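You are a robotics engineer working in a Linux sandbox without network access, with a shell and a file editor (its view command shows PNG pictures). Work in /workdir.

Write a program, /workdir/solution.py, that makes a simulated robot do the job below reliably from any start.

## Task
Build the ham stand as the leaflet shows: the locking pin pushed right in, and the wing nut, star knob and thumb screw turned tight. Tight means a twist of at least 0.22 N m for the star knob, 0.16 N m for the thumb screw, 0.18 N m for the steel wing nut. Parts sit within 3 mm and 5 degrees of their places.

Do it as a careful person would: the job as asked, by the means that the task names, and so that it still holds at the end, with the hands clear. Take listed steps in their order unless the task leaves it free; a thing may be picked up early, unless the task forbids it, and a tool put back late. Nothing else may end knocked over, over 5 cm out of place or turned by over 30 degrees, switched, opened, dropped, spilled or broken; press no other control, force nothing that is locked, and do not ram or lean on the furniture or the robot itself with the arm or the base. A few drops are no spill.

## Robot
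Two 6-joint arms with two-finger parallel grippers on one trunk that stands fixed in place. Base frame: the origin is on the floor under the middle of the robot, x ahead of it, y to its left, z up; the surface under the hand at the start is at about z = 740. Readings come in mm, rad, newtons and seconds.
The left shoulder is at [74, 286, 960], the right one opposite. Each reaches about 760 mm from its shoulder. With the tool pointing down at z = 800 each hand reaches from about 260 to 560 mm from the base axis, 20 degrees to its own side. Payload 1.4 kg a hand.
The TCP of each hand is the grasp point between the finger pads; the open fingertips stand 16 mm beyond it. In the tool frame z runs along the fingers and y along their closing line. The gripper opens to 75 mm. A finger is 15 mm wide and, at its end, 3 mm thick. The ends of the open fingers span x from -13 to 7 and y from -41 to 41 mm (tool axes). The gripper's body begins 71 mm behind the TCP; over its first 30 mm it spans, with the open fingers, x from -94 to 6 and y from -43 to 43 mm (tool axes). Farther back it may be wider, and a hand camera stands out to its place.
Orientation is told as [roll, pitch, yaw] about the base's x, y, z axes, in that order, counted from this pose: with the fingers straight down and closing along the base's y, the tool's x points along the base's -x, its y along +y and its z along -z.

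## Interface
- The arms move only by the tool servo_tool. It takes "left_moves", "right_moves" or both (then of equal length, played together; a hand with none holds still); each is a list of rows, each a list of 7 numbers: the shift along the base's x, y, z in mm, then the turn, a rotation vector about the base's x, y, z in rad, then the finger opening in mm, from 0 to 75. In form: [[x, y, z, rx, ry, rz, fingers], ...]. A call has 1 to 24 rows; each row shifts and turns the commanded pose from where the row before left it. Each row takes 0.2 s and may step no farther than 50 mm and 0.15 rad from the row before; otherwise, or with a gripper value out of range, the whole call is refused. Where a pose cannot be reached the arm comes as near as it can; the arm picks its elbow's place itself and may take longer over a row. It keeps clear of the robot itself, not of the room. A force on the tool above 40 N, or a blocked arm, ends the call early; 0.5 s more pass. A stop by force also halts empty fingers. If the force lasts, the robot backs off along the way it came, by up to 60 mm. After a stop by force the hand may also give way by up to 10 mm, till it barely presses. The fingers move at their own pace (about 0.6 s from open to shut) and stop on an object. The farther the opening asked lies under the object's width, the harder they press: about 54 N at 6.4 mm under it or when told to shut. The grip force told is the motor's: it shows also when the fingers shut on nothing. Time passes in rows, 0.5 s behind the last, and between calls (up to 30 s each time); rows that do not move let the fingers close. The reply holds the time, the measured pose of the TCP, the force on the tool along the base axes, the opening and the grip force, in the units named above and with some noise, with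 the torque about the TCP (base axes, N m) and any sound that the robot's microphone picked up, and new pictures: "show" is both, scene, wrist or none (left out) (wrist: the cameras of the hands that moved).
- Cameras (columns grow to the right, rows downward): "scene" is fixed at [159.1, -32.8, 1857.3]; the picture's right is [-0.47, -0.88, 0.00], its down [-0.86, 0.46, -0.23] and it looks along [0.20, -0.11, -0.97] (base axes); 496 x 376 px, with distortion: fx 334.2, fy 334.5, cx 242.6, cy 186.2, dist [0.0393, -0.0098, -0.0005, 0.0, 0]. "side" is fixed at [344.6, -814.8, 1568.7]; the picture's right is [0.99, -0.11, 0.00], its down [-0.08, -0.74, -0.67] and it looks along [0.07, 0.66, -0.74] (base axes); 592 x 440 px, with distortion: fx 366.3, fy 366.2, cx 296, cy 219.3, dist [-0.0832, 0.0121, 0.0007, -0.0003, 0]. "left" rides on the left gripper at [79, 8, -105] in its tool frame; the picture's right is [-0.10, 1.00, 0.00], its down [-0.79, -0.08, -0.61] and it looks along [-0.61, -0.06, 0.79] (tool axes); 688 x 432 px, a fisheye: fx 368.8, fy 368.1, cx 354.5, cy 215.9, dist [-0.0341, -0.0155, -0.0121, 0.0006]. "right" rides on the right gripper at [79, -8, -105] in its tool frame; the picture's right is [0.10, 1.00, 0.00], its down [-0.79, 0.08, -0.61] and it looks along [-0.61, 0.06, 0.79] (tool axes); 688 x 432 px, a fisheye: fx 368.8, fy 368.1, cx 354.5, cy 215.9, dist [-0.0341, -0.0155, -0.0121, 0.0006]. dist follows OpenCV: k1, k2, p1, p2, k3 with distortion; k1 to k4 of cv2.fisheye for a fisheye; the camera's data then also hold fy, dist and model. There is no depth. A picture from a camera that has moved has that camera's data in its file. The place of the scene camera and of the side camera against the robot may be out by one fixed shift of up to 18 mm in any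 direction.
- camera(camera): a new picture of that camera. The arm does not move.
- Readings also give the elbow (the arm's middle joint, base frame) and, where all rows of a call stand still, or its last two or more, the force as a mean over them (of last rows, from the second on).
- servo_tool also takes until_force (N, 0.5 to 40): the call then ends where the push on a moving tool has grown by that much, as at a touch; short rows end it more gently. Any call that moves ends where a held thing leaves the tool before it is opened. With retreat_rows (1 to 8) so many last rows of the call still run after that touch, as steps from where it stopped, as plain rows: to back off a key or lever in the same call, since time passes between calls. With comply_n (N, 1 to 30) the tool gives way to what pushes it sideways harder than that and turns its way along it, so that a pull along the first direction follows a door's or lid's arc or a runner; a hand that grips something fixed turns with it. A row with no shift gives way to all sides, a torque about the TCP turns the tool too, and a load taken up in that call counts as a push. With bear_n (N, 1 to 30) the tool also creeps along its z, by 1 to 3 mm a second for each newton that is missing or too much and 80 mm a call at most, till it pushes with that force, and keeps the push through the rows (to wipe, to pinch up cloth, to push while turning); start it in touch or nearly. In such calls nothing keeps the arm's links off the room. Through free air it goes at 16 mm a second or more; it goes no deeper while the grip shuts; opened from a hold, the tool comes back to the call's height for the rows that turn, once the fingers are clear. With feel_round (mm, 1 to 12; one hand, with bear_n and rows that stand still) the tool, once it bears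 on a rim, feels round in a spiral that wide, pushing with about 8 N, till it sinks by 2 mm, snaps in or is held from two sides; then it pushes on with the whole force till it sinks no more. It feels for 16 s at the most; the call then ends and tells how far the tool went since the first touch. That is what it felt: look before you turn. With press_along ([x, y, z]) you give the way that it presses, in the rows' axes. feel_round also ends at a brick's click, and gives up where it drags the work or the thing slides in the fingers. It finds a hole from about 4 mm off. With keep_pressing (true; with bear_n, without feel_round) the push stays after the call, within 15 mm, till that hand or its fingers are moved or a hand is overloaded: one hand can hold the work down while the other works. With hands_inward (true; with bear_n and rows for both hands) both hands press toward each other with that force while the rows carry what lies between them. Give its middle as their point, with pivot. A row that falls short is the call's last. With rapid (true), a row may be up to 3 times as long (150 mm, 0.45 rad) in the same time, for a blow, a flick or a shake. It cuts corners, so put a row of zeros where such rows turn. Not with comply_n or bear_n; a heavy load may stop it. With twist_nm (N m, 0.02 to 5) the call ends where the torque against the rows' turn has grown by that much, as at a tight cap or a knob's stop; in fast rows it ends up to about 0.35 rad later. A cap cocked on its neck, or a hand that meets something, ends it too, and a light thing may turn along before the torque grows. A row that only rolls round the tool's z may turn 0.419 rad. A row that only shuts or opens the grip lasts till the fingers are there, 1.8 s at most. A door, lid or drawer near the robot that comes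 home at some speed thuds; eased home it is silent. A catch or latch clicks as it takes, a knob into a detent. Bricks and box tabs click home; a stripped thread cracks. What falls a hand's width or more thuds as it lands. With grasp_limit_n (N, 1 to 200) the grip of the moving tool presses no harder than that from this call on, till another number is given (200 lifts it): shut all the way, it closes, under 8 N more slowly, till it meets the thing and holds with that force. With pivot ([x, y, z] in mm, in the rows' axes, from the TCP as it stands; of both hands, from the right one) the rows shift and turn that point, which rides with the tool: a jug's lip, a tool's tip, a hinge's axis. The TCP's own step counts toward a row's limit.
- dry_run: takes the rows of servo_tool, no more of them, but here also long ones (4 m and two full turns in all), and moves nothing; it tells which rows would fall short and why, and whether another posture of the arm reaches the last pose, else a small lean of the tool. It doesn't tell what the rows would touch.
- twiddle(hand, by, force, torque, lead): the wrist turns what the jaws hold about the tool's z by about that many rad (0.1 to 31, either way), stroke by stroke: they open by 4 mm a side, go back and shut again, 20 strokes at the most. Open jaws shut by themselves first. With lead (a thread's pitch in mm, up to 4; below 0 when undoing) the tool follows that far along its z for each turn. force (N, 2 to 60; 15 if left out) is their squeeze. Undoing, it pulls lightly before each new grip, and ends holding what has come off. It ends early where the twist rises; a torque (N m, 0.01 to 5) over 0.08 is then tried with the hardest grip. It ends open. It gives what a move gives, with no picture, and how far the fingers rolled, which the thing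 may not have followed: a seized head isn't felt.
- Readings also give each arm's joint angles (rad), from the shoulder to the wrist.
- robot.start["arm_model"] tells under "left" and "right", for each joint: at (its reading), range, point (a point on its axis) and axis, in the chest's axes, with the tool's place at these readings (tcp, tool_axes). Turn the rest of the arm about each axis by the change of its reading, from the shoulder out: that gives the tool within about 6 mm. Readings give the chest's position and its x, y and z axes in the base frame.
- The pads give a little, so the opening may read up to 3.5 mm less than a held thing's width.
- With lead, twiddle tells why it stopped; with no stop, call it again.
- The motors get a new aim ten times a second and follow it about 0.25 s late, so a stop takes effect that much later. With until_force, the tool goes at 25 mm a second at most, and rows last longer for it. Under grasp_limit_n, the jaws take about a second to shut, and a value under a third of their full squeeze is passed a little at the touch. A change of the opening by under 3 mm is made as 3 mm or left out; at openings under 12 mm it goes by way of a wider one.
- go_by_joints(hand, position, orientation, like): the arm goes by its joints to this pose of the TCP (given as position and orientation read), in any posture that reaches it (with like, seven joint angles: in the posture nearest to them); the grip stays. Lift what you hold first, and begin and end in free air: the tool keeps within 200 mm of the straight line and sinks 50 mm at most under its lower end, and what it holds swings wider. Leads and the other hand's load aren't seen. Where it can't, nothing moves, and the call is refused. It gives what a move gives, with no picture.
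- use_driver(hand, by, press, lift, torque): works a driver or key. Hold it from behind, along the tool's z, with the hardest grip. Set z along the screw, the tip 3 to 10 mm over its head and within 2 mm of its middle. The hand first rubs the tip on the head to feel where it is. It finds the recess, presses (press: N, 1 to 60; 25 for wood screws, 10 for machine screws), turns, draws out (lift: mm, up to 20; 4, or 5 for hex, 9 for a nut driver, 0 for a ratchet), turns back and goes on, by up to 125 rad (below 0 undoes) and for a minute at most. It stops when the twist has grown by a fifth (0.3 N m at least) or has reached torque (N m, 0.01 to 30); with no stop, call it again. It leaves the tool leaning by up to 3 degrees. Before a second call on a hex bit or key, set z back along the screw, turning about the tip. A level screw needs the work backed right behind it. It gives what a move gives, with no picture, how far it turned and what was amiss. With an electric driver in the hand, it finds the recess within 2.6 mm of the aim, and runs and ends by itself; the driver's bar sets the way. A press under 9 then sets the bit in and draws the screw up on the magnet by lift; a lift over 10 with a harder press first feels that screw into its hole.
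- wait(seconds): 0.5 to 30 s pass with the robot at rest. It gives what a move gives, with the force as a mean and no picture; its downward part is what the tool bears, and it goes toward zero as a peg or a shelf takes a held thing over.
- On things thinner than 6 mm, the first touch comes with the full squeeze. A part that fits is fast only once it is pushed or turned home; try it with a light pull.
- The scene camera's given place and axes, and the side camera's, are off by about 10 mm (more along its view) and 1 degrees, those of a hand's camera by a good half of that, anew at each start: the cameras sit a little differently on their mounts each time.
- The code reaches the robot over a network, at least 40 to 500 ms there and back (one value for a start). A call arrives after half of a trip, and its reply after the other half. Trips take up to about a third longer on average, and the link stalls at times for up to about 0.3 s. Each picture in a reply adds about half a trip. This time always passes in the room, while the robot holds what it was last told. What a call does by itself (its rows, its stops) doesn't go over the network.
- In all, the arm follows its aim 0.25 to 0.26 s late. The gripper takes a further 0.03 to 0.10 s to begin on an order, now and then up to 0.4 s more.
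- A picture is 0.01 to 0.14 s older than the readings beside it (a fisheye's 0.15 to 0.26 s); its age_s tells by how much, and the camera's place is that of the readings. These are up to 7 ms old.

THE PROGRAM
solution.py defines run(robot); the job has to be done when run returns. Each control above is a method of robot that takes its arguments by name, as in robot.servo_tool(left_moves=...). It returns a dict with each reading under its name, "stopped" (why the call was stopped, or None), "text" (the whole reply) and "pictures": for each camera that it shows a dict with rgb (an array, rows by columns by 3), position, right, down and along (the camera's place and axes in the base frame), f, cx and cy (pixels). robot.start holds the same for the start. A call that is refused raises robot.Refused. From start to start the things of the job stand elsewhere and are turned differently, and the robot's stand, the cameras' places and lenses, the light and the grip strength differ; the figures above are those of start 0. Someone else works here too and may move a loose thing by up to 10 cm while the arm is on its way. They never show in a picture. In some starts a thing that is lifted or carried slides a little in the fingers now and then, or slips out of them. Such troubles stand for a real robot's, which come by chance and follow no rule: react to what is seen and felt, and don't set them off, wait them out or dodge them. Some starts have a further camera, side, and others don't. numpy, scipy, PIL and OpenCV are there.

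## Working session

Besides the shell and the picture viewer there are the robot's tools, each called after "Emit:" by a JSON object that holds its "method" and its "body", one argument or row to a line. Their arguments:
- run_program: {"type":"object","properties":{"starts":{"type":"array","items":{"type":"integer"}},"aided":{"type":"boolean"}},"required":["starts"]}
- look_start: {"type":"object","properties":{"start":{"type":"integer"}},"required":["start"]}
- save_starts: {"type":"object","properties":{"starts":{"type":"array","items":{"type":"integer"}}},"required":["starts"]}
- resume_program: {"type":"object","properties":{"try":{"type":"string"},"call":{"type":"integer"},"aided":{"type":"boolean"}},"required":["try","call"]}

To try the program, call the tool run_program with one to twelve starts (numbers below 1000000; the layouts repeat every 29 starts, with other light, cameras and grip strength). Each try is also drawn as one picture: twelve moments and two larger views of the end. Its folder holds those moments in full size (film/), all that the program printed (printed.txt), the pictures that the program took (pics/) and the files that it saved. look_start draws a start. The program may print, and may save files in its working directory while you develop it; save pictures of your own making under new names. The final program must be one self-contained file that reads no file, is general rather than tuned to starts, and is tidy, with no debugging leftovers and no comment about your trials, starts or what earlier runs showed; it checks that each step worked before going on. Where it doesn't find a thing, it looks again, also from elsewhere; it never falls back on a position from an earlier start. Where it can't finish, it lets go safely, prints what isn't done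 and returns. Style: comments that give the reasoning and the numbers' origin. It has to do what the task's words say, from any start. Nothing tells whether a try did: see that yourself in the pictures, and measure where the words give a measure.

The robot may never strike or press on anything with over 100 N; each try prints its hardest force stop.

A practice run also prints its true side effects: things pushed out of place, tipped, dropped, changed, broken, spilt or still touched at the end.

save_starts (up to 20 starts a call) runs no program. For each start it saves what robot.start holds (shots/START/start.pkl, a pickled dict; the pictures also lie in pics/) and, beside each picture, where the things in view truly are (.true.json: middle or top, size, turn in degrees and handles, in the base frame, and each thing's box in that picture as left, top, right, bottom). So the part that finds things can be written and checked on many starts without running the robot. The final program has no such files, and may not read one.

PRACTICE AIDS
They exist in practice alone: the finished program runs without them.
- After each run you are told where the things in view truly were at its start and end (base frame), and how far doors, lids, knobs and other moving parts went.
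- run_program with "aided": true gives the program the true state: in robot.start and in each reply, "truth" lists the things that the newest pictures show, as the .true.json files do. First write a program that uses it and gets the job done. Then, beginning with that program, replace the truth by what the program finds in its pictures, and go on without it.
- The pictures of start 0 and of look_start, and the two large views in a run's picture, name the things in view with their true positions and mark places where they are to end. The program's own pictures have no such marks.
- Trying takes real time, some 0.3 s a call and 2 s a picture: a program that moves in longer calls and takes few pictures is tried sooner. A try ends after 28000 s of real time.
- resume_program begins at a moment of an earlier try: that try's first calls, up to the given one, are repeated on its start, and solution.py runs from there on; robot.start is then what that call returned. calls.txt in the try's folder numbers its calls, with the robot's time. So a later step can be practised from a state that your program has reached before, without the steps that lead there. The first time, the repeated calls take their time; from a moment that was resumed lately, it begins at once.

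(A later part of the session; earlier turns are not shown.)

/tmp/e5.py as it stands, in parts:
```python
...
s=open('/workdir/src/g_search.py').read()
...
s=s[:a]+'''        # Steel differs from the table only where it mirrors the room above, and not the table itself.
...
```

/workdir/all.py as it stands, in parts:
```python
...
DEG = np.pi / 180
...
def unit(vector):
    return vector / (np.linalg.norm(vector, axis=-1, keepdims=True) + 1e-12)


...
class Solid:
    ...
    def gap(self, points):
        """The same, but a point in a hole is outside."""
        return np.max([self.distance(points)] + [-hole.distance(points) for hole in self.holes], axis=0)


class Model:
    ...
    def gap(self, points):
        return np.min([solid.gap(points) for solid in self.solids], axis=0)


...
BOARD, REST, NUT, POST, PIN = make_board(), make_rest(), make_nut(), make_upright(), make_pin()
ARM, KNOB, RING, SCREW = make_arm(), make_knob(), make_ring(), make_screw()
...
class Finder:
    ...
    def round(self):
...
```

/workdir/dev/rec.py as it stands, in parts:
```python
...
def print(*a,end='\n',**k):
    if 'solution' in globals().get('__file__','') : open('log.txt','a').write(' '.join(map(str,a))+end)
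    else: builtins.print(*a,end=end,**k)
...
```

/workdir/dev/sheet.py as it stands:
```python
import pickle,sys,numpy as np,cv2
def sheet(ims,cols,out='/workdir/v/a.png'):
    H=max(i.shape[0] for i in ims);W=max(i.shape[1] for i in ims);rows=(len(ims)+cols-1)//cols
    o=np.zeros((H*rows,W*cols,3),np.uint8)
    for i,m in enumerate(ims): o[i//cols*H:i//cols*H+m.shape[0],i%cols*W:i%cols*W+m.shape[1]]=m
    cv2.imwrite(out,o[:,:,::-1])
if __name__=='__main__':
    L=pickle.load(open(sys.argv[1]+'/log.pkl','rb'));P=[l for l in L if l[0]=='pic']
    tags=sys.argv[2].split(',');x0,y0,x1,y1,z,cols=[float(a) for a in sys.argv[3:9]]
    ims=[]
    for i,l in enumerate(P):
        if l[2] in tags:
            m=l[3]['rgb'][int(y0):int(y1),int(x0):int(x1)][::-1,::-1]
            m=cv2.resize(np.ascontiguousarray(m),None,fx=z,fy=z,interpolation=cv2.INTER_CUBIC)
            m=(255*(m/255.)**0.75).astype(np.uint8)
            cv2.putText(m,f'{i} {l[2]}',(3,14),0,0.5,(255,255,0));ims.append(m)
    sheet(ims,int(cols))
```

```bash
cd /workdir; cat src/j_fitting.py
```

```text
# ------------------------------------------------------------------ fitting

class Joint:
    """Where a part belongs on its host.

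    seat is its pose there, out the way out and tip the point of it that meets
    the host first. Heights count from the seat: at hover it is clear of the host,
    at stroke it meets the hole's mouth, from leave on it stays by itself and
    at thread it slides no farther. tight is the twist that a thread needs.
    Seen farther than astray beside its place, the part is not on its host.
    """

    def __init__(self, kind, host, seat, stroke, out=Z, tip=(0, 0, 0), hover=0, leave=0, thread=0, tight=0, astray=4.5):
        self.kind, self.host, self.seat, self.out, self.tip = kind, host, pose(seat), out, np.array(tip)
        self.hover, self.stroke, self.leave, self.thread = max(hover, stroke + 12), stroke, max(leave, thread), thread
        self.tight, self.astray = tight, astray


class Fitting:
    """Puts one part onto its host."""

    def __init__(self, hands, joint):
        self.hands, self.finder, self.bench, self.joint = hands, hands.finder, hands.bench, joint
        self.thing, self.host = self.bench.add(joint.kind), self.bench.add(joint.host)
        self.arm, self.helper, self.turn = None, None, np.eye(4)

    @property
    def out(self):
        return self.host.pose[:3, :3] @ self.joint.out

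    def place(self, height, turn=None):
        return self.host.pose @ shifted(self.joint.seat, height * self.joint.out) @ (self.turn if turn is None else turn)

    def tool(self, height):
        return self.place(height) @ inv(self.thing.local)

    def offset(self):
        """How far the part's tip is out of its seat, and how far aside."""
        miss = apply(self.thing.pose, self.joint.tip) - apply(self.place(0), self.joint.tip)
        return miss @ self.out, norm(np.cross(miss, self.out))

    def tables(self):
        """Each arm's costs of fitting the part, for each of its like turns and each grasp."""
        joint, holds, out = self.joint, grasps(self.joint.kind), {}
        tools = np.array([[self.place(joint.stroke, turn) @ grasp.tool for grasp in holds] for turn in joint.kind.same])
        for arm in self.bench.arms:
            # A camera behind the hole's mouth is of little help, and one straight over it sees no height.
            facing = unit((tools @ arm.camera.local)[..., :3, 3] - apply(self.place(joint.stroke), joint.tip)) @ self.out
            # The part may sit some mm off in the grip. A grip that has to leave it half way costs 4 more.
            out[arm] = np.interp(facing, (0, 0.4, 0.82, 1), (5, 0, 0, 1.5)) + np.min([
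                4 * (lowest > joint.thread) + self.hands.planner.table(
                    arm, self.thing, holds, [self.place(lowest, turn) for turn in joint.kind.same], self.out * (joint.hover - lowest))
                for lowest in {max(height - 4, 0) for height in (joint.thread, joint.leave)}], axis=0)
        return out

    def bring(self):
        """Fetches the part and holds it over its place."""
        try:
            if self.thing.parent is not self.host:
                self.finder.locate(self.thing)
        except Trouble:
            if self.arm:  # if it is nowhere on the table, the next attempt looks on its host again
                self.thing.put(self.host, self.place(self.joint.leave), np.ones(6) / 10)
                self.thing.lost = False
            raise
        joint, tables = self.joint, self.tables()
        if min(costs.min() for costs in tables.values()) == np.inf:
            raise Trouble(f"no hand reaches the place of the {joint.kind.name}")
        self.arm = self.hands.fetch(self.thing, {arm: costs.min(axis=0) for arm, costs in tables.items()})
        self.helper = None
        self.turn = joint.kind.same[tables[self.arm][:, grasps(joint.kind).index(self.arm.grip)].argmin()]
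        self.hands.go(self.arm, self.tool(joint.hover))

    def call_helper(self):
        """The other hand's camera looks on from the side; if it did already, from a new one."""
        helper, joint, skin = self.bench.other(self.arm), self.joint, self.joint.kind.skin
        points = apply(self.place(joint.stroke + 5), skin[np.linalg.norm(skin - joint.tip, axis=1) < 30])
        used = [arm.camera.pose[:3, 3] for arm in filter(None, (self.arm, self.helper))]
        others = None, (self.arm.solve(self.tool(joint.thread))[0], self.arm.grip.opening)
        cost, joints = self.finder.viewpoints(helper, points, used, 30 * DEG, (self.thing,), others)
        note('helper cost', cost)
        self.helper = None
        if joints is not None:
            with contextlib.suppress(Trouble):
                self.bench.travel(helper, joints, 0)
                self.helper = helper

    def watch(self):
        """Both cameras look at the part and its host."""
        for arm in filter(None, (self.arm, self.helper)):
            self.hands.watch(arm, self.host, *[self.thing] * (arm.held is None))

    @property
    def tip(self):
        return apply(self.thing.local, self.joint.tip)

    def aim(self, gap, within, aside=0):
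        self.arm.settle(shifted(self.tool(self.joint.stroke + gap), aside * np.ones(3)), within, self.tip, self.out)

    def slide(self, distance):
        """Moves the part straight out by so many mm, or in."""
        self.arm.follow(self.arm.line(shifted(self.arm.pose, distance * self.out), 1.5), free=False)

    def probe(self, radius, sweep):
        """Sets the part's tip on its host and feels about in circles, going across by sweep where the wrist alone can't."""
        arm, stroke, along = self.arm, self.joint.stroke, np.outer(self.out, self.out)
        ease = (np.eye(3) - along) @ arm.levers(self.tip) @ arm.nimble(self.tip).T @ (np.eye(3) - along)
        aside = sweep / 2 * np.linalg.eigh(ease + along)[1][:, 0]
        arm.follow(arm.line(shifted(self.tool(stroke + 4), aside), 1))  # all joints take up the way in, and show their friction
        self.aim(3, 0.8, aside)
        note('  aimed', np.round(self.offset(), 1))
        arm.follow(arm.line(shifted(self.tool(stroke - 1), aside), 1), free=False)
        note('  touch', np.round(self.offset(), 1))
        # The arm is soft: 5 mm too far press with 1 to 2 N.
        arm.wiggle(shifted(self.tool(stroke - 1), -aside), -self.out, radius, self.tip, 5)
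        note('  felt', np.round(self.offset(), 1))
        self.host.jolt()

    def enter(self):
        """Gets the part's tip onto its host."""
        for attempt, sweep in enumerate((0, 5, -5, 0, 7, -7, 0, 9, -9)):
            self.aim(8, 2)
            if not sweep:
                self.call_helper()
            self.watch()
            if self.host.unseen > 3:
                raise Trouble(f"the {self.joint.host.name} is not where it was")
            self.probe(2 + 0.2 * attempt, sweep)
            for _ in range(2):
                self.slide(-5)
                self.watch()
                height, aside = self.offset()
                depth = self.joint.stroke - height
                note('enter', attempt, round(depth, 1), round(aside, 1), tr_note(self))
                if depth > max(aside, 3) and aside < self.joint.astray:
                    return
                if depth < 2 or aside > self.joint.astray:
                    break
            self.slide(depth + 8)
        raise Trouble(f"the {self.joint.kind.name} does not go on")

    def lowest(self):
        """How far in the hand can lead the part, the way it has come to hold it."""
        grip, heights = self.arm.grip, np.linspace(self.joint.leave, self.joint.thread, 20)
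        costs = self.hands.planner.costs(self.arm, self.thing, np.array([self.tool(height) for height in heights]),
                                         np.tile((grip.opening, grip.width), (20, 1)), 0 * Z)
        return heights[np.minimum.accumulate(costs < np.inf)].min(initial=self.joint.leave)

    def sink(self):
        """Leads the part on to its seat, backing off a little where it catches."""
        caught, lowest = 0, self.lowest()
        # In the grip the pictures may be some mm out, and the last quarter of the way it goes by itself.
        enough = lowest + max(3.7, (self.joint.stroke - lowest) / 4)
        while caught < (2 if self.offset()[0] < enough else 5):
            height = self.offset()[0]
            aim = max(height - 12, lowest - 4)
            if caught:
                self.slide(2)
            self.arm.wiggle(self.tool(aim), -self.out, 1 + 0.5 * caught, self.tip)
            self.host.jolt()
            if aim < lowest or self.offset()[0] > aim + 4:
                self.watch()
                note('sink', caught, np.round(self.offset(), 1), 'lowest', lowest, tr_note(self))
                if self.offset()[0] < lowest + 2.2:
                    break
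                caught += self.offset()[0] > height - 2
        if self.offset()[0] > enough or self.offset()[1] > self.joint.astray + 0.7:
            raise Trouble(f"the {self.joint.kind.name} does not go home")

    def release(self):
        self.arm.relax()
        height = np.clip(self.offset()[0], self.joint.thread, self.joint.leave)
        self.turn = np.eye(4)  # all its like turns are the same thing, and its own riders count from this one
        self.thing.put(self.host, self.place(height), [0.4, 0.4, 0.4, 0.008, 0.008, 0.008])
        self.hands.let_go(self.arm)
        self.watch()

    def fit(self):
        self.bring()
        mark(self, 'hover')
        self.enter()
        self.sink()
        self.release()
        mark(self, 'placed')

    def finish(self):
        """A part that has caught on its way is taken off and put on anew."""
        if not self.home():
            self.fit()

    def home(self):
        return self.offset()[0] < 2.5

    def guesses(self):
        """Poses at which the part may stand on its host."""
        return [self.thing.pose] + [self.place(height) for height in np.arange(0, self.joint.stroke, 5)]

    def inspect(self):
        """Measures in close looks how the part stands on its host; tells whether two of them show it there."""
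        thing, shots, sigma = self.thing, [], [0.5, 0.5, 1.5, 0.015, 0.015, 2 / self.thing.model.radius]
        for _ in range(3):
            shots += self.finder.close_looks(apply(thing.pose, self.joint.kind.skin), 2, (thing,), 35 * DEG, shots)
            if not shots:
                continue

            def fits(where):
                thing.put(self.host, where, sigma if self.joint.out[2] else np.array(sigma)[[0, 2, 1, 3, 5, 4]])
                for shot in shots[-2:]:
                    with shot.revisit():
                        yield self.bench.fit(shot.arm, shot.view, thing).evidence
            list(fits(max(self.guesses(), key=lambda where: sum(fits(where)))))
            count = 0
            for shot in shots:
                with shot.revisit():
                    count += self.bench.observe(shot.arm, shot.view, thing, 0.2 if thing.kind is NUT else None)
            note('inspect', thing.kind.name, count, len(shots), np.round(self.offset(), 1), tr_note(self))
            if count > 1:
                return True
        if len(shots) < 2:
            raise Trouble(f"no camera gets at the {thing.kind.name}")
        return False

    def stands(self):
        """Whether the part is on its host at all."""
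        if self.thing.parent is self.host and not self.inspect():
            self.thing.lose()
        return self.thing.parent is self.host

    def check(self):
        return self.stands() and self.home()

    def attempt(self):
        """Does what is still to be done of this step."""
        if self.check():
            return
        if not self.stands():
            self.fit()
        self.finish()
        if not self.check():
            raise Trouble(f"the {self.joint.kind.name} is not home")

    def withdraw(self, arm):
        """Draws the part off its host, if it is partly on."""
        height, aside = self.offset()
        if aside < 10 and height < self.joint.hover:
            self.arm = arm
            self.slide(self.joint.hover - height)


class Pinning(Fitting):
    """The pin goes in level, beside the upright. Where no grip can follow it all the way, the fingertips push it home."""

    PIVOT = np.array([-180, 0, 0])
    angle = 0.0  # how far the stand has been swung

    def swung(self, angle):
        """The board's pose with its socket drawn aside; it turns about its far feet."""
        return turned(self.host.pose, apply(self.host.pose, self.PIVOT), angle * Z)

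    def handle(self, angle):
        """The cost, the arm and the grasp of swinging the stand by its upright, taken low so that it does not tip."""
        post, planner = self.bench.things[POST], self.hands.planner
        holds = [grasp for grasp in grasps(POST) if grasp.depth == 5 and apply(grasp.tool, 5 * Z)[2] < 70]
        costs = {arm: planner.wear(post, arm, holds) for arm in self.bench.arms}
        loose = [other for other in self.bench.things.values() if other.parent is self.bench.table and other is not self.host]

        def gaps(where):
            skin = apply(where, BOARD.skin)
            return np.array([5 - self.bench.top.distance(skin).max()] + [other.model.distance(apply(inv(other.pose), skin)).min() for other in loose])
        least = np.minimum(gaps(self.host.pose) - 2, 5)
        for where in [self.swung(share * angle) for share in np.linspace(0, 1, 4)]:
            if angle * self.angle >= 0 and (gaps(where) < least).any():  # the way back is free
                return np.inf, None, None
            with self.host.suppose(None, where):
                for arm, row in costs.items():
                    row += planner.table(arm, post, holds, [post.pose], 0 * Z, row < np.inf)[0] / 4
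        arm = min(costs, key=lambda arm: costs[arm].min())
        return costs[arm].min(), arm, holds[costs[arm].argmin()]

    def swing(self, angle):
        cost, arm, grasp = self.handle(angle)
        if cost == np.inf:
            raise Trouble("the stand can't be turned")
        self.hands.close_on(arm, self.bench.things[POST], grasp)
        pivot, start, got, force = apply(self.host.pose, self.PIVOT), arm.pose, 0.0, 2.5
        # The stand slides under 3 to 4 N; the push grows until it does.
        while (angle - got) * np.sign(angle) > 0.015 and force < 10:
            step, before = np.clip(angle - got, -0.07, 0.07), got
            way = np.sign(angle) * unit(np.cross(Z, arm.pose[:3, 3] - pivot))
            stopped = arm.follow(arm.line(turned(start, pivot, (got + step) * Z), 2.5), free=False, lead=arm.strain(force * way, 5 * Z))
            got = wrap(heading(arm.pose[:3, 3] - pivot) - heading(start[:3, 3] - pivot))
            force += 10 if stopped else (got - before) / step < 0.5
            note('  swing', round(got / DEG, 1), force, arm.force, tilt_err(arm.pose, turned(start, pivot, got * Z)))
        self.host.lay(self.swung(got), 4, 0.03)
        self.angle += got
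        self.hands.let_go(arm)
        self.finder.locate(self.host)

    def bring(self):
        """Where no hand gets at the cross hole well, the stand is first turned a little."""
        options = []
        for angle in np.array([0, 8, -8, 14, -14, 20, -20, 27, -27, 34, -34, 42, -42]) * DEG:
            cost = bool(angle) * 1.5 + abs(angle) * 2.5
            if cost < min(options, default=(np.inf,))[0] - 1 and (not angle or self.handle(angle)[0] < np.inf):
                with self.host.suppose(None, self.swung(angle)):
                    options.append((cost + min(costs.min() for costs in self.tables().values()), abs(angle), angle))
        note('swing options', [(round(c, 1), round(a / DEG)) for c, _, a in options])
        if min(options)[2]:
            self.swing(min(options)[2])
        super().bring()

    def attempt(self):
        super().attempt()
        while abs(self.angle) > 0.1:
            self.swing(-np.clip(self.angle, -0.4, 0.4))

    def guesses(self):
        return [self.thing.pose] + [self.place(height, lying(Y, roll)) for height in np.arange(0, 45, 5) for roll in (0, 30, -30)]

    def finish(self):
        for _ in range(3):
            if not super().home():
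                self.push()

    def push(self):
        height, square = self.offset()[0], np.eye(4)
        options = [(cost + poke.cost, arm, poke) for arm in self.bench.arms for poke, cost in zip(
            pokes(), self.hands.planner.table(arm, self.thing, pokes(), [self.place(0, square)], self.out * (height + 15))[0])]
        cost, arm, poke = min(options, key=lambda option: option[0])
        if cost == np.inf:
            raise Trouble("no finger reaches the locking pin")
        if arm is not self.arm:
            self.finder.park(self.bench.other(arm))
            self.arm, self.helper = arm, None

        def tool(height):
            return self.place(height, square) @ poke.tool

        def tip():
            return (apply(arm.pose, 16 * Z) - apply(tool(0), 16 * Z)) @ self.out
        self.hands.go(arm, tool(height + 15), 0)
        self.watch()
        arm.settle(tool(self.offset()[0] + 6), 1, 16 * Z, self.out)
        for _ in range(8):
            # The pin slides under 2 N; from 6 N on the whole stand does.
            before = tip()
            arm.follow(arm.line(tool(max(before - 12, -3)), 2), free=False, lead=arm.strain(-2 * self.out))
            note('  push', round(before, 1), round(tip(), 1), arm.force)
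            if tip() < -1 or before - tip() < 0.5:
                break
        self.thing.local = shifted(self.thing.local, self.joint.out * (np.clip(tip(), 0, height) - self.offset()[0]))
        self.thing.blur([0.1, 2, 0.1, 0.003, 0.2, 0.003])
        self.host.blur([1, 3, 0, 0, 0, 0.015])
        arm.follow(arm.line(tool(tip() + 15), 3))
        self.watch()
```

```bash
cd /workdir; cat src/k_threads.py src/l_job.py; cat dev/full.py dev/build.sh
```

```text
# ------------------------------------------------------------------ threads

class Screwing(Fitting):
    """Turns a part down its thread, stroke by stroke. Its angle counts from its host's x; it falls as the part tightens."""

    LENGTH = 6 * 2 * np.pi  # from where a thread takes to its seat; measured, and the same for all three

    def __init__(self, hands, joint):
        super().__init__(hands, joint)
        self.start, self.turned, self.tight = 0.0, 0.0, False
        self.snag = -1.0    # how far it had turned when it last resisted
        self.idle = [0.06]  # N m that the reading shows while the thread runs free

    def angle(self):
        return heading((inv(self.host.pose) @ self.thing.pose)[:3, 0])

    def after(self, turn):
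        """The part's pose after so much more of a turn."""
        return self.place(self.joint.thread * max(1 - (self.turned + turn) / self.LENGTH, 0), yawed(self.angle() - turn))

    def release(self):
        super().release()
        self.start, self.turned, self.tight, self.snag = self.angle(), 0.0, False, -1.0

    def guesses(self):
        half = np.pi / len(self.joint.kind.same)
        return [self.after(0) @ yawed(turn) for turn in np.arange(-half, half - 0.1, 15 * DEG)]

    def stands(self):
        return super().stands() if self.turned < 2 * np.pi else self.inspect() or True  # a turn on, it can't fall off

    def check(self):
        """The count of turns tells that it is tight on its seat and not jammed on its way; else the pictures must."""
        return self.tight and (self.turned > self.LENGTH - 1 or super().check())

    def options(self, arm, depth):
        """Grips on the part's widest level, from above or aside, as (worth, run, arm, grasp); run is how far each can turn it.

        Worth more are the hand of the last stroke, upright fingers, and a paddle's faces rather than
        its edges, off which the pads slide at 0.4 to 0.6 N m.
        """
        planner, level = self.hands.planner, self.joint.kind.pinches[0][0][2]
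        holds = [grasp for grasp in grasps(self.joint.kind)
                 if grasp.depth == depth and grasp.tool[2, 2] < 0.01 and abs(apply(grasp.tool, depth * Z)[2] - level) < 1]
        runs = np.full(len(holds), -np.inf)
        for turn in np.arange(0, np.clip(self.LENGTH + 0.7 - self.turned, 0.7, 3.3), 0.1):
            going = (runs > turn - 0.15) | (turn == 0)
            runs[planner.table(arm, self.thing, holds, [self.after(turn)], 0 * Z, going)[0] < 3] = turn
        return [(run - 0.5 * grasp.tool[2, 2] - cost - 0.15 * (grasp.width > 10) + 0.4 * (arm is self.arm), run, arm, grasp)
                for grasp, run, cost in zip(holds, runs, planner.wear(self.thing, arm, holds)) if run > 0.15]

    def twist(self):
        """By how many N m the part resists more than a free thread does."""
        arm = self.arm
        return (arm.torque + np.cross(arm.pose[:3, 3] - self.thing.pose[:3, 3], arm.force) / 1000) @ self.out - np.median(self.idle)

    def grip(self):
        """Takes hold for the longest stroke and gives its length; nearer the fingertips only where room is short."""
        options = []
        for depth, arm in itertools.product((5, 9, 12), self.bench.arms):
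            if depth == 5 or max((option[1] for option in options), default=0) < 5 / depth:
                options += self.options(arm, depth)
        if not options:
            raise Trouble(f"no hand can turn the {self.joint.kind.name}")
        _, run, self.arm, grasp = max(options, key=lambda option: option[0])
        self.hands.close_on(self.arm, self.thing, grasp, looks=1)
        self.hands.planner.tried.pop()  # only grips that have failed are shunned
        self.turned += wrap(self.start - self.turned - self.angle())
        note('stroke', self.arm.name, round(run / DEG), 'lean', round(np.arccos(-grasp.tool[2, 2]) / DEG), 'op', self.arm.opening, round(self.turned / 2 / np.pi, 2), np.round(self.offset(), 1), end='')
        return run

    def stroke(self):
        """Turns the part as far as one grip goes, or until it is tight."""
        run = self.grip()
        arm, grip, asked, got = self.arm, inv(self.after(0)) @ self.arm.pose, 0.0, 0.0
        # The grip as it has come out must leave room to draw back, too.
        turns = np.arange(0.15, run, 0.05)
        run = turns[arm.solve(np.array([self.after(turn) @ grip @ BACK for turn in turns]))[1] < 0.01].min(initial=run)
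        while asked < run - 0.02 and not self.tight:
            # On its seat the twist grows by 0.7 to 1.4 N m a rad, so the steps there are short.
            past = self.turned - self.snag
            step = 0.04 if past < 0.1 else 0.12 if past < 0.5 else max(self.LENGTH - 0.8 - self.turned, 0.12)
            turns = np.linspace(asked, min(asked + step, run), int(min(step, run) / 0.09) + 3)[1:]
            path, asked = arm.through([self.after(turn - got) @ grip for turn in turns]), turns[-1]
            stopped = arm.follow(path, free=False, twist_nm=0.3)
            turn = 1.5 + wrap(-heading((inv(self.after(0)) @ arm.pose @ inv(grip))[:3, 0]) - 1.5)
            self.thing.put(self.host, self.after(turn), [0.05, 0.05, 0.1, 0.002, 0.002, 0.08])
            self.turned, got = self.turned + turn, got + turn
            if stopped or self.twist() > 0.1:
                self.snag = self.turned
            elif step > 0.5:
                self.idle.append(self.twist() + np.median(self.idle))
            note(f' {self.twist():.2f}', end='')
            if not arm.grip.holds(arm.opening):
                raise Trouble(f"the pads have slid off the {self.joint.kind.name}")
            # Two readings in a row must pass the mark by three times their noise.
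            if self.twist() > self.joint.tight + 0.08:
                arm.clasp(0)
                self.tight = self.twist() > self.joint.tight + 0.07
            if stopped or len(path) < len(turns):
                break
        note('', arm.opening, 'TIGHT' * bool(self.tight))
        self.hands.let_go(arm)
        self.host.jolt()

    def finish(self):
        self.helper, self.tight = None, False
        for _ in range(120):
            if not self.tight and self.turned < 1.5 * self.LENGTH:
                self.stroke()


# ------------------------------------------------------------------ the job

# In the leaflet's order.
STEPS = [(Fitting, Joint(REST, BOARD, (-150, 0, 24), 18, tip=(82, 0, 0))),
         (Screwing, Joint(NUT, BOARD, (-68, 0, 27), 15, thread=6, tight=0.18, astray=2.8)),
         (Fitting, Joint(POST, BOARD, (150, 0, 24), 40)),
         (Pinning, Joint(PIN, BOARD, (150, -34.8, 44.5), 60.3, -Y, tip=(0, 60.3, 0), leave=37)),
         (Fitting, Joint(ARM, POST, (0, 0, 150), 19.5, hover=45)),
         (Screwing, Joint(KNOB, POST, (0, 0, 170), 15, thread=7.5, tight=0.22)),
         (Fitting, Joint(RING, ARM, (-80, 0, 20), 18, tip=(0, 0, -18))),
         (Screwing, Joint(SCREW, RING, (0, 0, 48), 38, thread=7.5, tight=0.16))]


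class Job:
    TRIES = 10

    def __init__(self, robot):
        self.bench = Bench(robot)
        self.finder = Finder(self.bench)
        self.hands, self.done = Hands(self.finder), 0
        self.steps = {joint.kind: way(self.hands, joint) for way, joint in STEPS}

    def clear(self):
        """Empties both hands, without dropping anything, and takes them away."""
        for arm in sorted(self.bench.arms, key=lambda arm: bool(arm.held)):
            if arm.held:
                self.steps[arm.held.kind].withdraw(arm)
                self.hands.put_away(arm)
            elif arm.order == 0 and arm.opening > 0.5 and arm.grip:
                self.hands.let_go(arm)
            self.finder.park(arm)

    def persist(self, action):
        """Tries an action till it works. Whatever went wrong may also have moved the stand or lifted the ring out."""
        for attempt in range(self.TRIES):
            try:
                if attempt:
                    self.clear()
                    if not self.bench.things[BOARD].lost:
                        self.finder.locate(self.bench.things[BOARD])
                    if STEPS[self.done % len(STEPS)][1].host is RING:
                        self.steps[RING].attempt()
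                return action()
            except Exception as error:  # a trouble, a refused call or a sum that fails: each calls for a fresh look
                troubled(error)
                print(f"A step has failed: {error}.")
        raise Trouble(f"{self.TRIES} attempts in a row have failed")

    def prepare(self):
        """Brings near what would be hard to reach behind the stand by the time it is needed."""
        def effort(thing):
            holds, costs = self.hands.planner.pickings(thing)
            return min((row.min() + 10 * holds[0].skew for row in costs.values()), default=np.inf)

        steps = list(self.steps.values())
        for index, step in enumerate(steps):
            if not step.thing.lost:
                with contextlib.ExitStack() as stand:
                    for earlier in steps[:index]:
                        stand.enter_context(earlier.thing.suppose(earlier.host, earlier.joint.seat))
                    later = effort(step.thing)
                note('prepare', step.thing.kind.name, round(later, 1))
                if later > 3 and later > effort(step.thing) + 1.5:
                    self.hands.bring_near(step.thing)

    def survey(self):
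        self.persist(lambda: self.finder.survey(self.finder.calibrate()))
        self.persist(self.prepare)

    def build(self):
        for step in list(self.steps.values())[self.done:]:
            mark(step, 'begin')
            self.persist(step.attempt)
            self.done += 1
        self.persist(self.steps[RING].attempt)  # it only stands in its hole, and the screw's strokes have pulled at it

    def leave(self):
        for _ in range(3):
                return self.clear()


def run(robot):
    job = Job(robot)
    try:
        job.survey()
        job.build()
    except Trouble as trouble:
        undone = [joint.kind.name for _, joint in STEPS[job.done:]] or [RING.name]
        print(f"Giving up: {trouble}. Not in place: {', '.join(undone)}.")
    finally:
        job.leave()

class TimeUp(BaseException): pass
@guarded
def run(robot):
    global JOB
    Job.TRIES=4
    JOB=job=Job(robot);spy(job.bench,False)
    send=Arm.send
    def timed(*a,**k):
        if time.time()-robot.t0>4300: raise TimeUp
        return send(*a,**k)
    Arm.send=timed
    try:
        try:
            job.survey()
            if robot.truth: print(versus(job.bench,robot.truth))
            job.build();builtins.print('DONE');print('DONE')
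        except Trouble as t: print('GIVING UP',t);builtins.print('GIVING UP',t)
        job.leave()
    except TimeUp: print('TIME UP');builtins.print('TIME UP')
#!/bin/bash
# build.sh main.py : dev build of solution.py
cd /workdir; cat src/*.py dev/tools.py dev/rec.py "$@" > solution.py; python -m py_compile solution.py
```

```bash
cd /workdir; export OMP_NUM_THREADS=1; cat dev/env.py dev/ed.py; cat > /tmp/stable.py <<'E'
import sys; sys.path.insert(0,'/workdir/dev')
from env import *
from scipy.spatial import ConvexHull
for kind in (REST,NUT,POST,PIN,ARM,KNOB,RING,SCREW):
    m=kind.model; lo,hi=m.corners.min(0),m.corners.max(0)
    P=np.random.default_rng(0).uniform(lo,hi,(400000,3)); P=P[m.gap(P)<0]; com=P.mean(0)
    print(kind.name,'com',com.round(1))
    H=ConvexHull(m.corners)
    # quasi-static settle from random orientations
    res={}
    U=unit(np.random.default_rng(1).normal(size=(1500,3)))
    C=m.corners-com
    def h(u): return -(C@u.T).min(axis=0)
    rng=np.random.default_rng(2)
    for step in np.r_[np.full(150,0.03),np.geomspace(0.03,0.001,80)]:
        V=unit(U+step*rng.normal(size=U.shape)); b=h(V)<h(U); U[b]=V[b]
    groups=[]
    for u in U:
        cands=[u@s[:3,:3] for s in kind.same]
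        for g in groups:
            if max(c@g[0] for c in cands)>np.cos(7*DEG): g[1]+=1;break
        else: groups.append([u,1])
    for u,n in sorted(groups,key=lambda g:-g[1])[:12]:
        known=max((u@s[:3,:3])@r[2,:3] for r in kind.rests for s in kind.same)
        if n>8: print('   up',u.round(2),'%.0f%%'%(n/15),'h',h(u[None]).round(1),'nearest rest deg',round(np.degrees(np.arccos(min(known,1)))))
E
python /tmp/stable.py
```

```text
import glob,pickle,json,sys,time,os
_src=''.join(open(f).read() for f in sorted(glob.glob(os.environ.get('SRC','/workdir/src')+'/*.py')))
open('/workdir/all.py','w').write(_src);exec(compile(_src,'/workdir/all.py','exec'),globals())
exec(open('/workdir/dev/tools.py').read())
sys.path.insert(0,'/workdir/dev')
from sheet import sheet
def pics(run):
    return [l for l in pickle.load(open(glob.glob(f'/workdir/runs/{run}*/log.pkl')[0],'rb')) if l[0]=='pic']
exec(open('/workdir/dev/rec.py').read())
def sub(f,a,b):
    f='/workdir/'+f;s=open(f).read();assert s.count(a)==1,(f,a,s.count(a));open(f,'w').write(s.replace(a,b))
spiked rest com [15.5 -0.  14.4]
   up [-0.48 -0.   -0.88] 25% h [30.8] nearest rest deg 151
   up [-0.  0.  1.] 21% h [14.4] nearest rest deg 0
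   up [ 0.   -0.76  0.65] 8% h [24.6] nearest rest deg 49
   up [ 0.97 -0.   -0.23] 7% h [44.9] nearest rest deg 104
   up [0.   0.78 0.62] 7% h [24.6] nearest rest deg 52
   up [0.   0.59 0.8 ] 5% h [23.4] nearest rest deg 36
   up [ 0.   -0.62  0.79] 5% h [23.7] nearest rest deg 38
   up [-0.19  0.   -0.98] 4% h [35.] nearest rest deg 169
   up [ 1. -0.  0.] 4% h [45.5] nearest rest deg 90
   up [-0.   -0.46  0.89] 2% h [22.] nearest rest deg 28
   up [-0.02  0.   -1.  ] 2% h [35.9] nearest rest deg 179
   up [-0.    0.35  0.94] 2% h [20.4] nearest rest deg 20
wing nut com [-0.  -0.   8.4]
   up [ 0.16  0.99 -0.02] 27% h [6.5] nearest rest deg 8
   up [-0.16  0.99 -0.02] 25% h [6.6] nearest rest deg 8
   up [ 0.   -0.91 -0.41] 20% h [6.7] nearest rest deg 0
   up [-0.  0.  1.] 17% h [8.4] nearest rest deg 0
   up [ 0.  0. -1.] 4% h [12.6] nearest rest deg 66
   up [ 0.    0.76 -0.65] 1% h [9.5] nearest rest deg 16
   up [ 0.   0.6 -0.8] 1% h [11.1] nearest rest deg 29
   up [ 0.42 -0.89  0.2 ] 1% h [8.3] nearest rest deg 14
   up [0.32 0.95 0.05] 1% h [7.2] nearest rest deg 3
   up [-0.29  0.96  0.01] 1% h [6.9] nearest rest deg 0
   up [-0.57  0.7   0.43] 1% h [9.7] nearest rest deg 33
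upright com [ 0. -0. 80.]
   up [1. 0. 0.] 30% h [15.1] nearest rest deg 0
   up [-0.  1.  0.] 29% h [15.] nearest rest deg 0
   up [-0.94  0.35 -0.  ] 5% h [19.3] nearest rest deg 20
   up [ 0.52  0.86 -0.  ] 4% h [20.6] nearest rest deg 31
   up [-0.97 -0.26 -0.  ] 4% h [18.4] nearest rest deg 15
   up [ 0.23 -0.97  0.  ] 4% h [18.1] nearest rest deg 13
   up [-0.64  0.77  0.  ] 3% h [21.1] nearest rest deg 40
   up [ 0.84  0.54 -0.  ] 3% h [20.7] nearest rest deg 33
   up [ 0.45 -0.89  0.  ] 3% h [20.2] nearest rest deg 27
   up [ 0.76 -0.65 -0.  ] 3% h [21.2] nearest rest deg 41
   up [-0.19 -0.98  0.  ] 3% h [17.6] nearest rest deg 11
   up [-0.74 -0.67 -0.  ] 2% h [21.2] nearest rest deg 42
locking pin com [ 0. -5. -0.]
   up [-1. -0. -0.] 94% h [10.6] nearest rest deg 0
   up [-0.  1. -0.] 5% h [20.7] nearest rest deg 90
wooden arm com [-41.4  -0.   10. ]
   up [0. 0. 1.] 46% h [10.] nearest rest deg 0
   up [-0. -1. -0.] 19% h [20.] nearest rest deg 90
   up [-0.    0.38  0.93] 3% h [16.8] nearest rest deg 22
   up [ 0.    0.89 -0.45] 3% h [22.3] nearest rest deg 63
   up [-0.    0.94  0.34] 3% h [22.2] nearest rest deg 70
   up [-0.   -0.66  0.75] 3% h [20.8] nearest rest deg 42
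   up [0.   0.58 0.82] 3% h [19.7] nearest rest deg 35
   up [-0.   -0.32  0.95] 3% h [15.9] nearest rest deg 19
   up [ 0.    0.47 -0.88] 3% h [18.2] nearest rest deg 28
   up [-0.   -0.98  0.2 ] 2% h [21.6] nearest rest deg 79
   up [-0.   -0.82 -0.58] 2% h [22.1] nearest rest deg 55
   up [-1. -0.  0.] 2% h [66.4] nearest rest deg 90
star knob com [ 0.  -0.  12.6]
   up [ 0. -0. -1.] 34% h [10.4] nearest rest deg 180
   up [-0.87 -0.5  -0.  ] 22% h [18.4] nearest rest deg 90
   up [-0.    0.92  0.39] 17% h [18.1] nearest rest deg 67
   up [-0. -0.  1.] 17% h [12.6] nearest rest deg 0
   up [ 0.51 -0.67  0.54] 4% h [18.7] nearest rest deg 57
   up [ 1. -0. -0.] 4% h [20.3] nearest rest deg 90
   up [ 0.32 -0.78  0.54] 3% h [18.7] nearest rest deg 57
hoof ring com [-0.  -0.  37.3]
   up [ 1. -0.  0.] 75% h [11.] nearest rest deg 0
   up [-0.    0.85  0.53] 17% h [32.9] nearest rest deg 90
   up [-0.   -0.96  0.29] 3% h [34.1] nearest rest deg 90
   up [-0.   -1.    0.07] 2% h [35.1] nearest rest deg 90
   up [ 0. -0. -1.] 1% h [48.7] nearest rest deg 90
   up [ 0.    0.99 -0.17] 1% h [36.2] nearest rest deg 90
thumb screw com [-0. -0. 42.]
   up [ 0.16  0.99 -0.  ] 25% h [8.] nearest rest deg 9
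   up [-0.16  0.99 -0.  ] 24% h [8.] nearest rest deg 9
   up [-0.42 -0.9   0.08] 13% h [8.4] nearest rest deg 25
   up [-0.34  0.94 -0.  ] 13% h [8.1] nearest rest deg 20
   up [ 0.97 -0.    0.25] 7% h [13.9] nearest rest deg 75
   up [ 0.48 -0.87  0.13] 2% h [8.8] nearest rest deg 30
   up [-0.69  0.7   0.19] 2% h [11.4] nearest rest deg 46
   up [ 0. -0. -1.] 2% h [23.] nearest rest deg 90
   up [ 0.94 -0.2   0.26] 2% h [13.9] nearest rest deg 75
   up [0.77 0.6  0.21] 2% h [12.3] nearest rest deg 53
   up [-0.29 -0.96 -0.  ] 1% h [8.1] nearest rest deg 17
   up [0.95 0.2  0.26] 1% h [13.9] nearest rest deg 75
```

```bash
cd /workdir; cat dev/l.sh; grep -n "def tr_note" -A22 dev/tools.py dev/rec.py | cut -c1-200; W=170 dev/l.sh 070 begin2 placed2 131 120 2>&1 | head -120
```

```text
#!/bin/bash
# l.sh batch from to starts... : condensed logs
b=$1; f=$2; t=$3; shift 3
for k in "$@"; do echo "=== $k"; sed -n "/ck $f/,/ck $t/p" /workdir/runs/${b}_start$k/log.txt | grep -vE '^ +(aimed|touch|felt)|^prepare|^stroke|^ +-?[0-9]|^== ck trouble|^A step|^helper|^calls|STOP stopped in row [0-9]+ \((left|right) hand\): the torque' | sed 's/np.float64//g; s/ < fit < attempt < persist//; s/ < attempt < persist//; s/wing nut in board//; s/ skew 0.0//; s/ wing nut//; s/foot \[//; s/\.0, / /; s/== ck //' | cut -c1-${W:-130}; done
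dev/rec.py:110:def tr_note(step):
dev/rec.py-111-    r=step.bench.left.robot;return tr(r,step.joint.kind) if 'stand board' in r.truth else ''
dev/rec.py-112-NT=itertools.count()
dev/rec.py-113-def troubled(e):
dev/rec.py-114-    print(f'[{now()}] TROUBLE',e,' < '.join(f'{t.name}' for t in traceback.extract_tb(e.__traceback__)[::-1]));check(JOB,f'trouble{next(NT)}')
dev/rec.py-115-    JOB.bench.left.robot.save(False)
dev/rec.py-116-def resume(robot,run,tag):
dev/rec.py-117-    F=load(f'/workdir/runs/{run}/ck_{tag}.pkl',robot);robot.base=F.__dict__.get('ckcall',0)
dev/rec.py-118-    for t in F.bench.things.values(): t.__dict__.setdefault('lost',False);t.__dict__.setdefault('unseen',0)
dev/rec.py-119-    for a in F.bench.arms:
dev/rec.py-120-        if a.__dict__.pop('adrift',None) is not None: a.anchor();a.friction=Friction(a.side)
dev/rec.py-121-    return F
dev/rec.py-122-def guarded(f):
dev/rec.py-123-    def run(robot):
dev/rec.py-124-        robot=Recorder(robot)
dev/rec.py-125-        try: f(robot)
dev/rec.py-126-        except Exception as e: print(' < '.join(f'{t.name}:{t.lineno}' for t in traceback.extract_tb(e.__traceback__)[::-1]),repr(e));builtins.print('EXC',traceback.format_exc().splitli
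dev/rec.py-127-        finally: robot.save()
dev/rec.py-128-    return run
=== 131
[646] t=1565  begin2 call 646
confirm upright 3 3 [144.9 137.3]
leg upright 3.3 left w 30 spot 0.0 0.0 1.0
confirm upright 3 3 [135.8 131.4]
leg upright 0.2 left w 30 direct
[702] t=1670  hover2 call 702
enter 0 2.5 2.1 upright in board [148.1  -0.8 154. ] yaw -179 tilt 1 801 987.0]
enter 0 2.8 5.4 upright in board [149.2  -1.8 154. ] yaw -178 tilt 1 801 986.0]
enter 1 2.9 6.8 upright in board [147.9   4.2 157. ] yaw -177 tilt 1 804 990.0]
enter 2 2.6 7.4 upright in board [141.1  -1.1 157. ] yaw -174 tilt 1 804 990.0]
enter 3 0.1 0.4 upright in board [142.2  -2.  157. ] yaw -180 tilt 0 804 989.0]
enter 4 0.0 4.5 upright in board [143.9   4.  157. ] yaw -180 tilt 1 804 989.0]
enter 5 3.1 2.3 upright in board [148.2  -1.8 153. ] yaw -180 tilt 1 800 986.0]
sink 0 [36.3  2. ] lowest 0.0 upright in board [147.2  -3.9 153. ] yaw -180 tilt 2 800 987.0]
sink 1 [37.9  1.6] lowest 0.0 upright in board [146.3  -5.9 155. ] yaw -180 tilt 3 802 989.0]
sink 2 [40.9  9.1] lowest 0.0 upright in board [144.3  -6.  157. ] yaw -180 tilt 2 804 990.0]
sink 3 [40.1 10.9] lowest 0.0 upright in board [144.4  -8.  157. ] yaw -180 tilt 3 803 990.0]
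sink 4 [40.1  9. ] lowest 0.0 upright in board [145.3  -6.9 157. ] yaw -180 tilt 3 803 990.0]
[804] TROUBLE the upright does not go home sink
confirm board 2 2 [200.7 -13.8]
confirm upright 3 3 [124.  118.1]
leg upright 0.6 left w 30 direct
[856] t=1952  hover2 call 856
enter 0 2.5 1.6 upright in board [150.    1.2 153. ] yaw -180 tilt 1 800 986.0]
enter 0 2.3 3.0 upright in board [150.1   0.2 153. ] yaw -180 tilt 1 801 986.0]
enter 1 2.4 1.0 upright in board [148.    3.2 155. ] yaw -180 tilt 1 802 988.0]
enter 1 4.2 1.2 upright in board [147.    2.1 154. ] yaw -180 tilt 1 801 987.0]
sink 0 [34.8  3.2] lowest 0.0 upright in board [146.1   1.1 153. ] yaw -180 tilt 2 800 987.0]
sink 1 [35.5  2.9] lowest 0.0 upright in board [147.1   0.1 154. ] yaw -180 tilt 2 801 987.0]
sink 2 [36.   2.8] lowest 0.0 upright in board [147.1  -0.9 154. ] yaw -180 tilt 1 801 987.0]
sink 3 [37.4  4.1] lowest 0.0 upright in board [147.1   0.1 155. ] yaw -180 tilt 2 802 988.0]
sink 4 [38.1  8.3] lowest 0.0 upright in board [147.2  -2.9 156. ] yaw -180 tilt 3 803 989.0]
[905] TROUBLE the upright does not go home sink
confirm board 2 2 [252.5  -6.8]
confirm upright 3 3 [143.8 139.3]
leg upright 0.5 right w 30 direct
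[956] t=2129  hover2 call 956
enter 0 4.4 1.6 upright in board [151.    1.3 154. ] yaw -180 tilt 1 801 987.0]
sink 0 [4.8 3.2] lowest 0.0 upright in board [151.    1.3 120. ] yaw -180 tilt 1 767 952.0]
sink 0 [2.5 2.5] lowest 0.0 upright in board [150.1   0.2 117. ] yaw 179 tilt 0 765 950.0]
sink 0 [1.6 3.5] lowest 0.0 upright in board [150.1  -0.8 117. ] yaw 179 tilt 0 764 950.0]
[985] t=2186 upright in board [149.1   0.2 116. ] yaw -180 tilt 0 764 949.0] placed2 call 985
=== 120
[589] t=1387  begin2 call 589
confirm upright 3 3 [189.5 176.2]
leg upright 1.2 left w 30 direct
[613] t=1424  hover2 call 613
blocked [ 1.8 -1.5 -2.4 -0.1  0.1 -0.5] [-5.  4.  0.]
enter 0 -3.9 4.9 upright in board [151.  -5. 156.] yaw -2 tilt 3 803 990.0]
enter 1 -0.7 1.3 upright in board [150.  -2. 155.] yaw -2 tilt 1 802 987.0]
enter 2 -1.7 8.5 upright in board [152.  -9. 157.] yaw -2 tilt 1 804 989.0]
recover right [-0.003 -0.007  0.009 -0.026 -0.001 -0.008]
enter 3 -1.7 10.9 upright in board [157.  -7. 157.] yaw -2 tilt 2 804 990.0]
blocked [ 1.5 -1.  -2.9 -0.2  0.3 -0.6] [-5.  4.  1.]
enter 4 -4.2 7.6 upright in board [156.  -3. 158.] yaw -1 tilt 1 805 991.0]
enter 5 -0.2 1.4 upright in board [149.  -4. 154.] yaw 1 tilt 2 801 987.0]
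enter 6 -0.9 4.7 upright in board [155.  -4. 157.] yaw -1 tilt 1 804 989.0]
enter 7 16.8 0.5 upright in board [151.   0. 140.] yaw -1 tilt 1 788 973.0]
sink 0 [17.1  0.4] lowest 0.0 upright in board [151.  -1. 133.] yaw -1 tilt 1 780 965.0]
sink 0 [17.   0.1] lowest 0.0 upright in board [151.  -1. 132.] yaw -1 tilt 1 779 965.0]
sink 1 [16.5  0.3] lowest 0.0 upright in board [151.   0. 132.] yaw -1 tilt 0 779 964.0]
sink 2 [16.5  1. ] lowest 0.0 upright in board [151.   0. 131.] yaw -1 tilt 0 778 964.0]
sink 3 [15.2  0.1] lowest 0.0 upright in board [151.   0. 130.] yaw -1 tilt 1 777 963.0]
sink 4 [12.7  0.3] lowest 0.0 upright in board [151.   0. 130.] yaw -1 tilt 1 777 963.0]
sink 4 [10.   0.2] lowest 0.0 upright in board [151.  -1. 125.] yaw -1 tilt 0 772 958.0]
sink 4 [7.4 0.1] lowest 0.0 upright in board [151.   0. 124.] yaw -1 tilt 0 771 957.0]
[772] t=1670 upright in board [150.  -1. 116.] yaw 0 tilt 0 764 949.0] placed2 call 772
```

```bash
cd /workdir; cat dev/fake.py dev/p1.py dev/s2.py | cut -c1-220; python -c "import scipy;print(scipy.__version__)"
```

```text
# the whole plan on a perfect kinematic robot with perfect sight:  fake.py [short] starts
import env
from env import *
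from p1 import scene
from multiprocessing import Pool
class Fake:
    class Refused(Exception): pass
    def __init__(s,J):
        s.J=J;s.P={a.name:forward(a.side,a.motors)[0] for a in J.bench.arms};s.op={'left':75,'right':75};s.log=[];s.truth={};s.t0=time.time();s.base=0
    def save(s,*a): pass
    def reply(s):
        r={'stopped':None};s.log.append(0)
        for a in s.J.bench.arms:
            h=a.name;P=s.P[h];q=inverse(a.side,P)[0];q=q-a.sag(q);P=forward(a.side,q)[0]
            r[h+'_position']=P[:3,3];r[h+'_orientation']=Rotation.from_matrix(P[:3,:3]@TOOL_DOWN).as_euler('xyz');r[h+'_joint angles']=np.insert(q,2,0)
            w=s.J.hands.planner.tried[-1][2].width if getattr(a,'closing',0) else 0
            if s.op[h]==0 and a.opening>1 and s.clasping==h: w=s.width;s.w[h]=w
            r[h+'_opening']=s.op[h] if s.op[h] else s.w[h]
            if s.op[h]: s.w[h]=0
            r[h+'_ft_force']=np.zeros(3);r[h+'_torque']=np.zeros(3)
        return r
    clasping=None;w={'left':0,'right':0}
    def servo_tool(s,**k):
        for h in s.P:
            for row in k.get(h+'_moves',[]):
                assert norm(row[:3])<50 and norm(row[3:6])<.15 and 0<=row[6]<=75,row
                s.P[h]=pose(s.P[h][:3,3]+row[:3],rot(row[3:6])@s.P[h][:3,:3]);s.op[h]=row[6]
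        return s.reply()
    def go_by_joints(s,hand,position,orientation,like):
        s.P[hand]=pose(position,Rotation.from_euler('xyz',orientation).as_matrix()@TOOL_DOWN);return s.reply()
    def wait(s,seconds): return s.reply()
def one(k):
    J=scene(k);B=J.bench;R=Fake(J);R.w=dict(R.w);out=[];t0=time.process_time()
    env.note=lambda *a,**kw: out.append(' '.join(map(str,a)).replace('np.float64',''))
    env.print=env.note;env.mark=lambda s,t: None
    env.troubled=lambda e: out.append('TROUBLE '+' < '.join(f'{t.name}' for t in traceback.extract_tb(e.__traceback__)[::-1]))
    Friction.IDLE=Friction.IDLE*0;Friction.PER_LOAD=Friction.PER_LOAD*0;Job.TRIES=3
    for a in B.arms: a.robot=R;a.friction=Friction(a.side);a.command=a.motors;a.look=lambda:None;a.order=a.opening=75
    B.observe=lambda *a,**k: True;B.scan=lambda *a,**k: True
    J.finder.locate=lambda t: None
    J.finder.close_looks=lambda *a,**k: []
    oc=J.hands.close_on
    def close_on(arm,thing,grasp,*a,**kw):
        R.width=grasp.width;old=arm.clasp
        def clasp(o,**k): R.clasping=arm.name;old(o,**k);R.clasping=None
        arm.clasp=clasp
        try: oc(arm,thing,grasp,*a,**kw)
        finally: del arm.clasp
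    J.hands.close_on=close_on
    for s in J.steps.values():
        s.inspect=lambda:True
        if isinstance(s,Screwing):
            s.LENGTH=2*np.pi*(1 if 'short' in sys.argv else 6);s.twist=lambda s=s:max(s.turned-s.LENGTH,0)
    try: J.persist(J.prepare);J.build();out.append('DONE');J.leave()
    except Exception as e: out.append('GAVE UP '+traceback.format_exc()[-600:])
    open(f'/tmp/fake{k}.txt','w').write('\n'.join(out))
    keep=[o for o in out if o.startswith(('leg','TROUBLE','A step','GAVE','DONE','swing opt','  push'))]
    return f'== {k} {time.process_time()-t0:.0f}s calls {len(R.log)} strokes {sum(o.startswith("stroke") for o in out)}\n  '+'; '.join(o.replace('leg ','').replace(' skew 0.0','') for o in keep)
if __name__=='__main__':
  with Pool(2,maxtasksperchild=1) as p:
    for s in p.imap(one,[int(a) for a in sys.argv[1:] if a.isdigit()] or range(29)): builtins.print(s,flush=True)
# offline: prepare and swing choices on the surveyed layouts
from env import *
from multiprocessing import Pool
import io
def scene(k):
    F,shots,truth=load_shots(f'02[678]_start{k}');B=F.bench
    old=pickle.load(open(f'/workdir/dev/cache/{k}.pkl','rb'));K=all_kinds()
    for n,w in old.items(): B.add(K[n]).lay(w,3,.1)
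    B.floor=FLOOR
    for a in B.arms: a.motors=F.station(a,-22,220,10,0,1020);a.held=None;a.grip=None
    J=object.__new__(Job);J.bench,J.finder,J.hands,J.done=B,F,Hands(F),0;J.steps={j.kind:w(J.hands,j) for w,j in STEPS}
    return J
class Stop(Exception): pass
def one(k):
    global note
    J=scene(k);out=[];t0=time.process_time()
    note=lambda *a,**k: out.append(' '.join(map(str,a)).replace('prepare ','').replace('np.float64',''))
    J.hands.bring_near=lambda t: out.append('NEAR')
    J.prepare();t1=time.process_time()
    for kind in (REST,NUT,POST): s=J.steps[kind];s.thing.parent,s.thing.local=s.host,s.joint.seat
    s=J.steps[PIN]
    def stop(*a): raise Stop
    J.finder.locate=stop;s.swing=lambda a: (out.append(f'SWING {a/DEG:.0f} {s.handle(a)[0]:.1f} {s.handle(a)[1].name}'),stop())
    try: s.bring()
    except Stop: pass
    return f'{k} {t1-t0:.0f}s {time.process_time()-t1:.0f}s '+' | '.join(o[-14:] if i<8 and len(o)<20 else o for i,o in enumerate(out))
if __name__=='__main__':
  with Pool(2) as p:
    for s in p.imap(one,[int(a) for a in sys.argv[1:]] or range(29)): print(s,flush=True)
from env import *
from multiprocessing import Pool
ORDER=(LEAFLET,HOLDER,ARM,POST,PIN,RING,REST,KNOB,NUT,SCREW)
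def one(k):
    F,shots,truth=load_shots(f'02[678]_start{k}');B=F.bench;t0=time.process_time();info={}
    cache=f'/workdir/dev/cache/{k}.pkl';old=pickle.load(open(cache,'rb')) if os.path.exists(cache) else {}
    for kind in ORDER:
        if KINDS and kind.name not in KINDS and kind.name in old: B.add(kind).lay(old[kind.name],3,.1)
        elif kind is LEAFLET: F.find_leaflet(shots);info[kind]=[]
        else: F.find(kind,shots);info[kind]=sorted(F.log,key=lambda e:-e[1]-e[2])
    pickle.dump({kk.name:t.pose for kk,t in B.things.items()},open(cache,'wb'))
    P=[(t,truth[TRUE_NAMES.get(t.kind.name,t.kind.name)]) for t in B.things.values() if TRUE_NAMES.get(t.kind.name,t.kind.name) in truth]
    a=np.array([t.middle[0]+1j*t.middle[1] for t,_ in P]);b=np.array([u['centre'][0]+1j*u['centre'][1] for _,u in P]);w=np.array([t.kind is not LEAFLET for t,_ in P])*1.
    for _ in range(8):
        ca,cb=w@a/w.sum(),w@b/w.sum();r=w@((b-cb)*np.conj(a-ca));r/=abs(r)+1e-9;d=(a-ca)*r+cb-b;w=1/(1+abs(d)**2/4)
    out=[]
    def off(kind,where):
        u=truth[TRUE_NAMES.get(kind.name,kind.name)];m=apply(where,kind.model.middle);return np.hypot(abs(((m[0]+1j*m[1])-ca)*r+cb-complex(*u["centre"][:2])),m[2]-u['centre'][2])
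    for kind,log in info.items():
        log=sorted(log,key=lambda e:-e[1]-e[2]);t=B.things.get(kind);u=truth[TRUE_NAMES.get(kind.name,kind.name)]
        dy=t and wrap((heading(t.pose[:3,0])+np.angle(r))/DEG-u['yaw']-30*(kind is KNOB),{KNOB:60,POST:90,NUT:180,SCREW:180,RING:180}.get(kind,360))
        if not t or off(kind,t.pose)>(20 if kind is LEAFLET else 7) or abs(dy)>(35 if kind is NUT else 8):
            out.append(f'{kind.name} dy {dy or 0:.0f} '+' '.join(f'({s:.2f} {e:.2f} {off(kind,wh):.0f})' for _,s,e,wh in log[:4]))
        elif KINDS and log: out.append(f'ok {log[0][1]:.2f} {log[0][2]:.2f}')
    return f'{k} {time.process_time()-t0:.0f}s {np.abs(B.top.planes[:,3]).round()[:4]} '+' | '.join(out)
KINDS=[a for a in sys.argv[1:] if not a.isdigit()]
if __name__=='__main__':
    os.makedirs('cache',exist_ok=True)
    with Pool(2) as p:
        for s in p.imap(one,[int(a) for a in sys.argv[1:] if a.isdigit()] or range(29)): print(s,flush=True)
1.16.1
```

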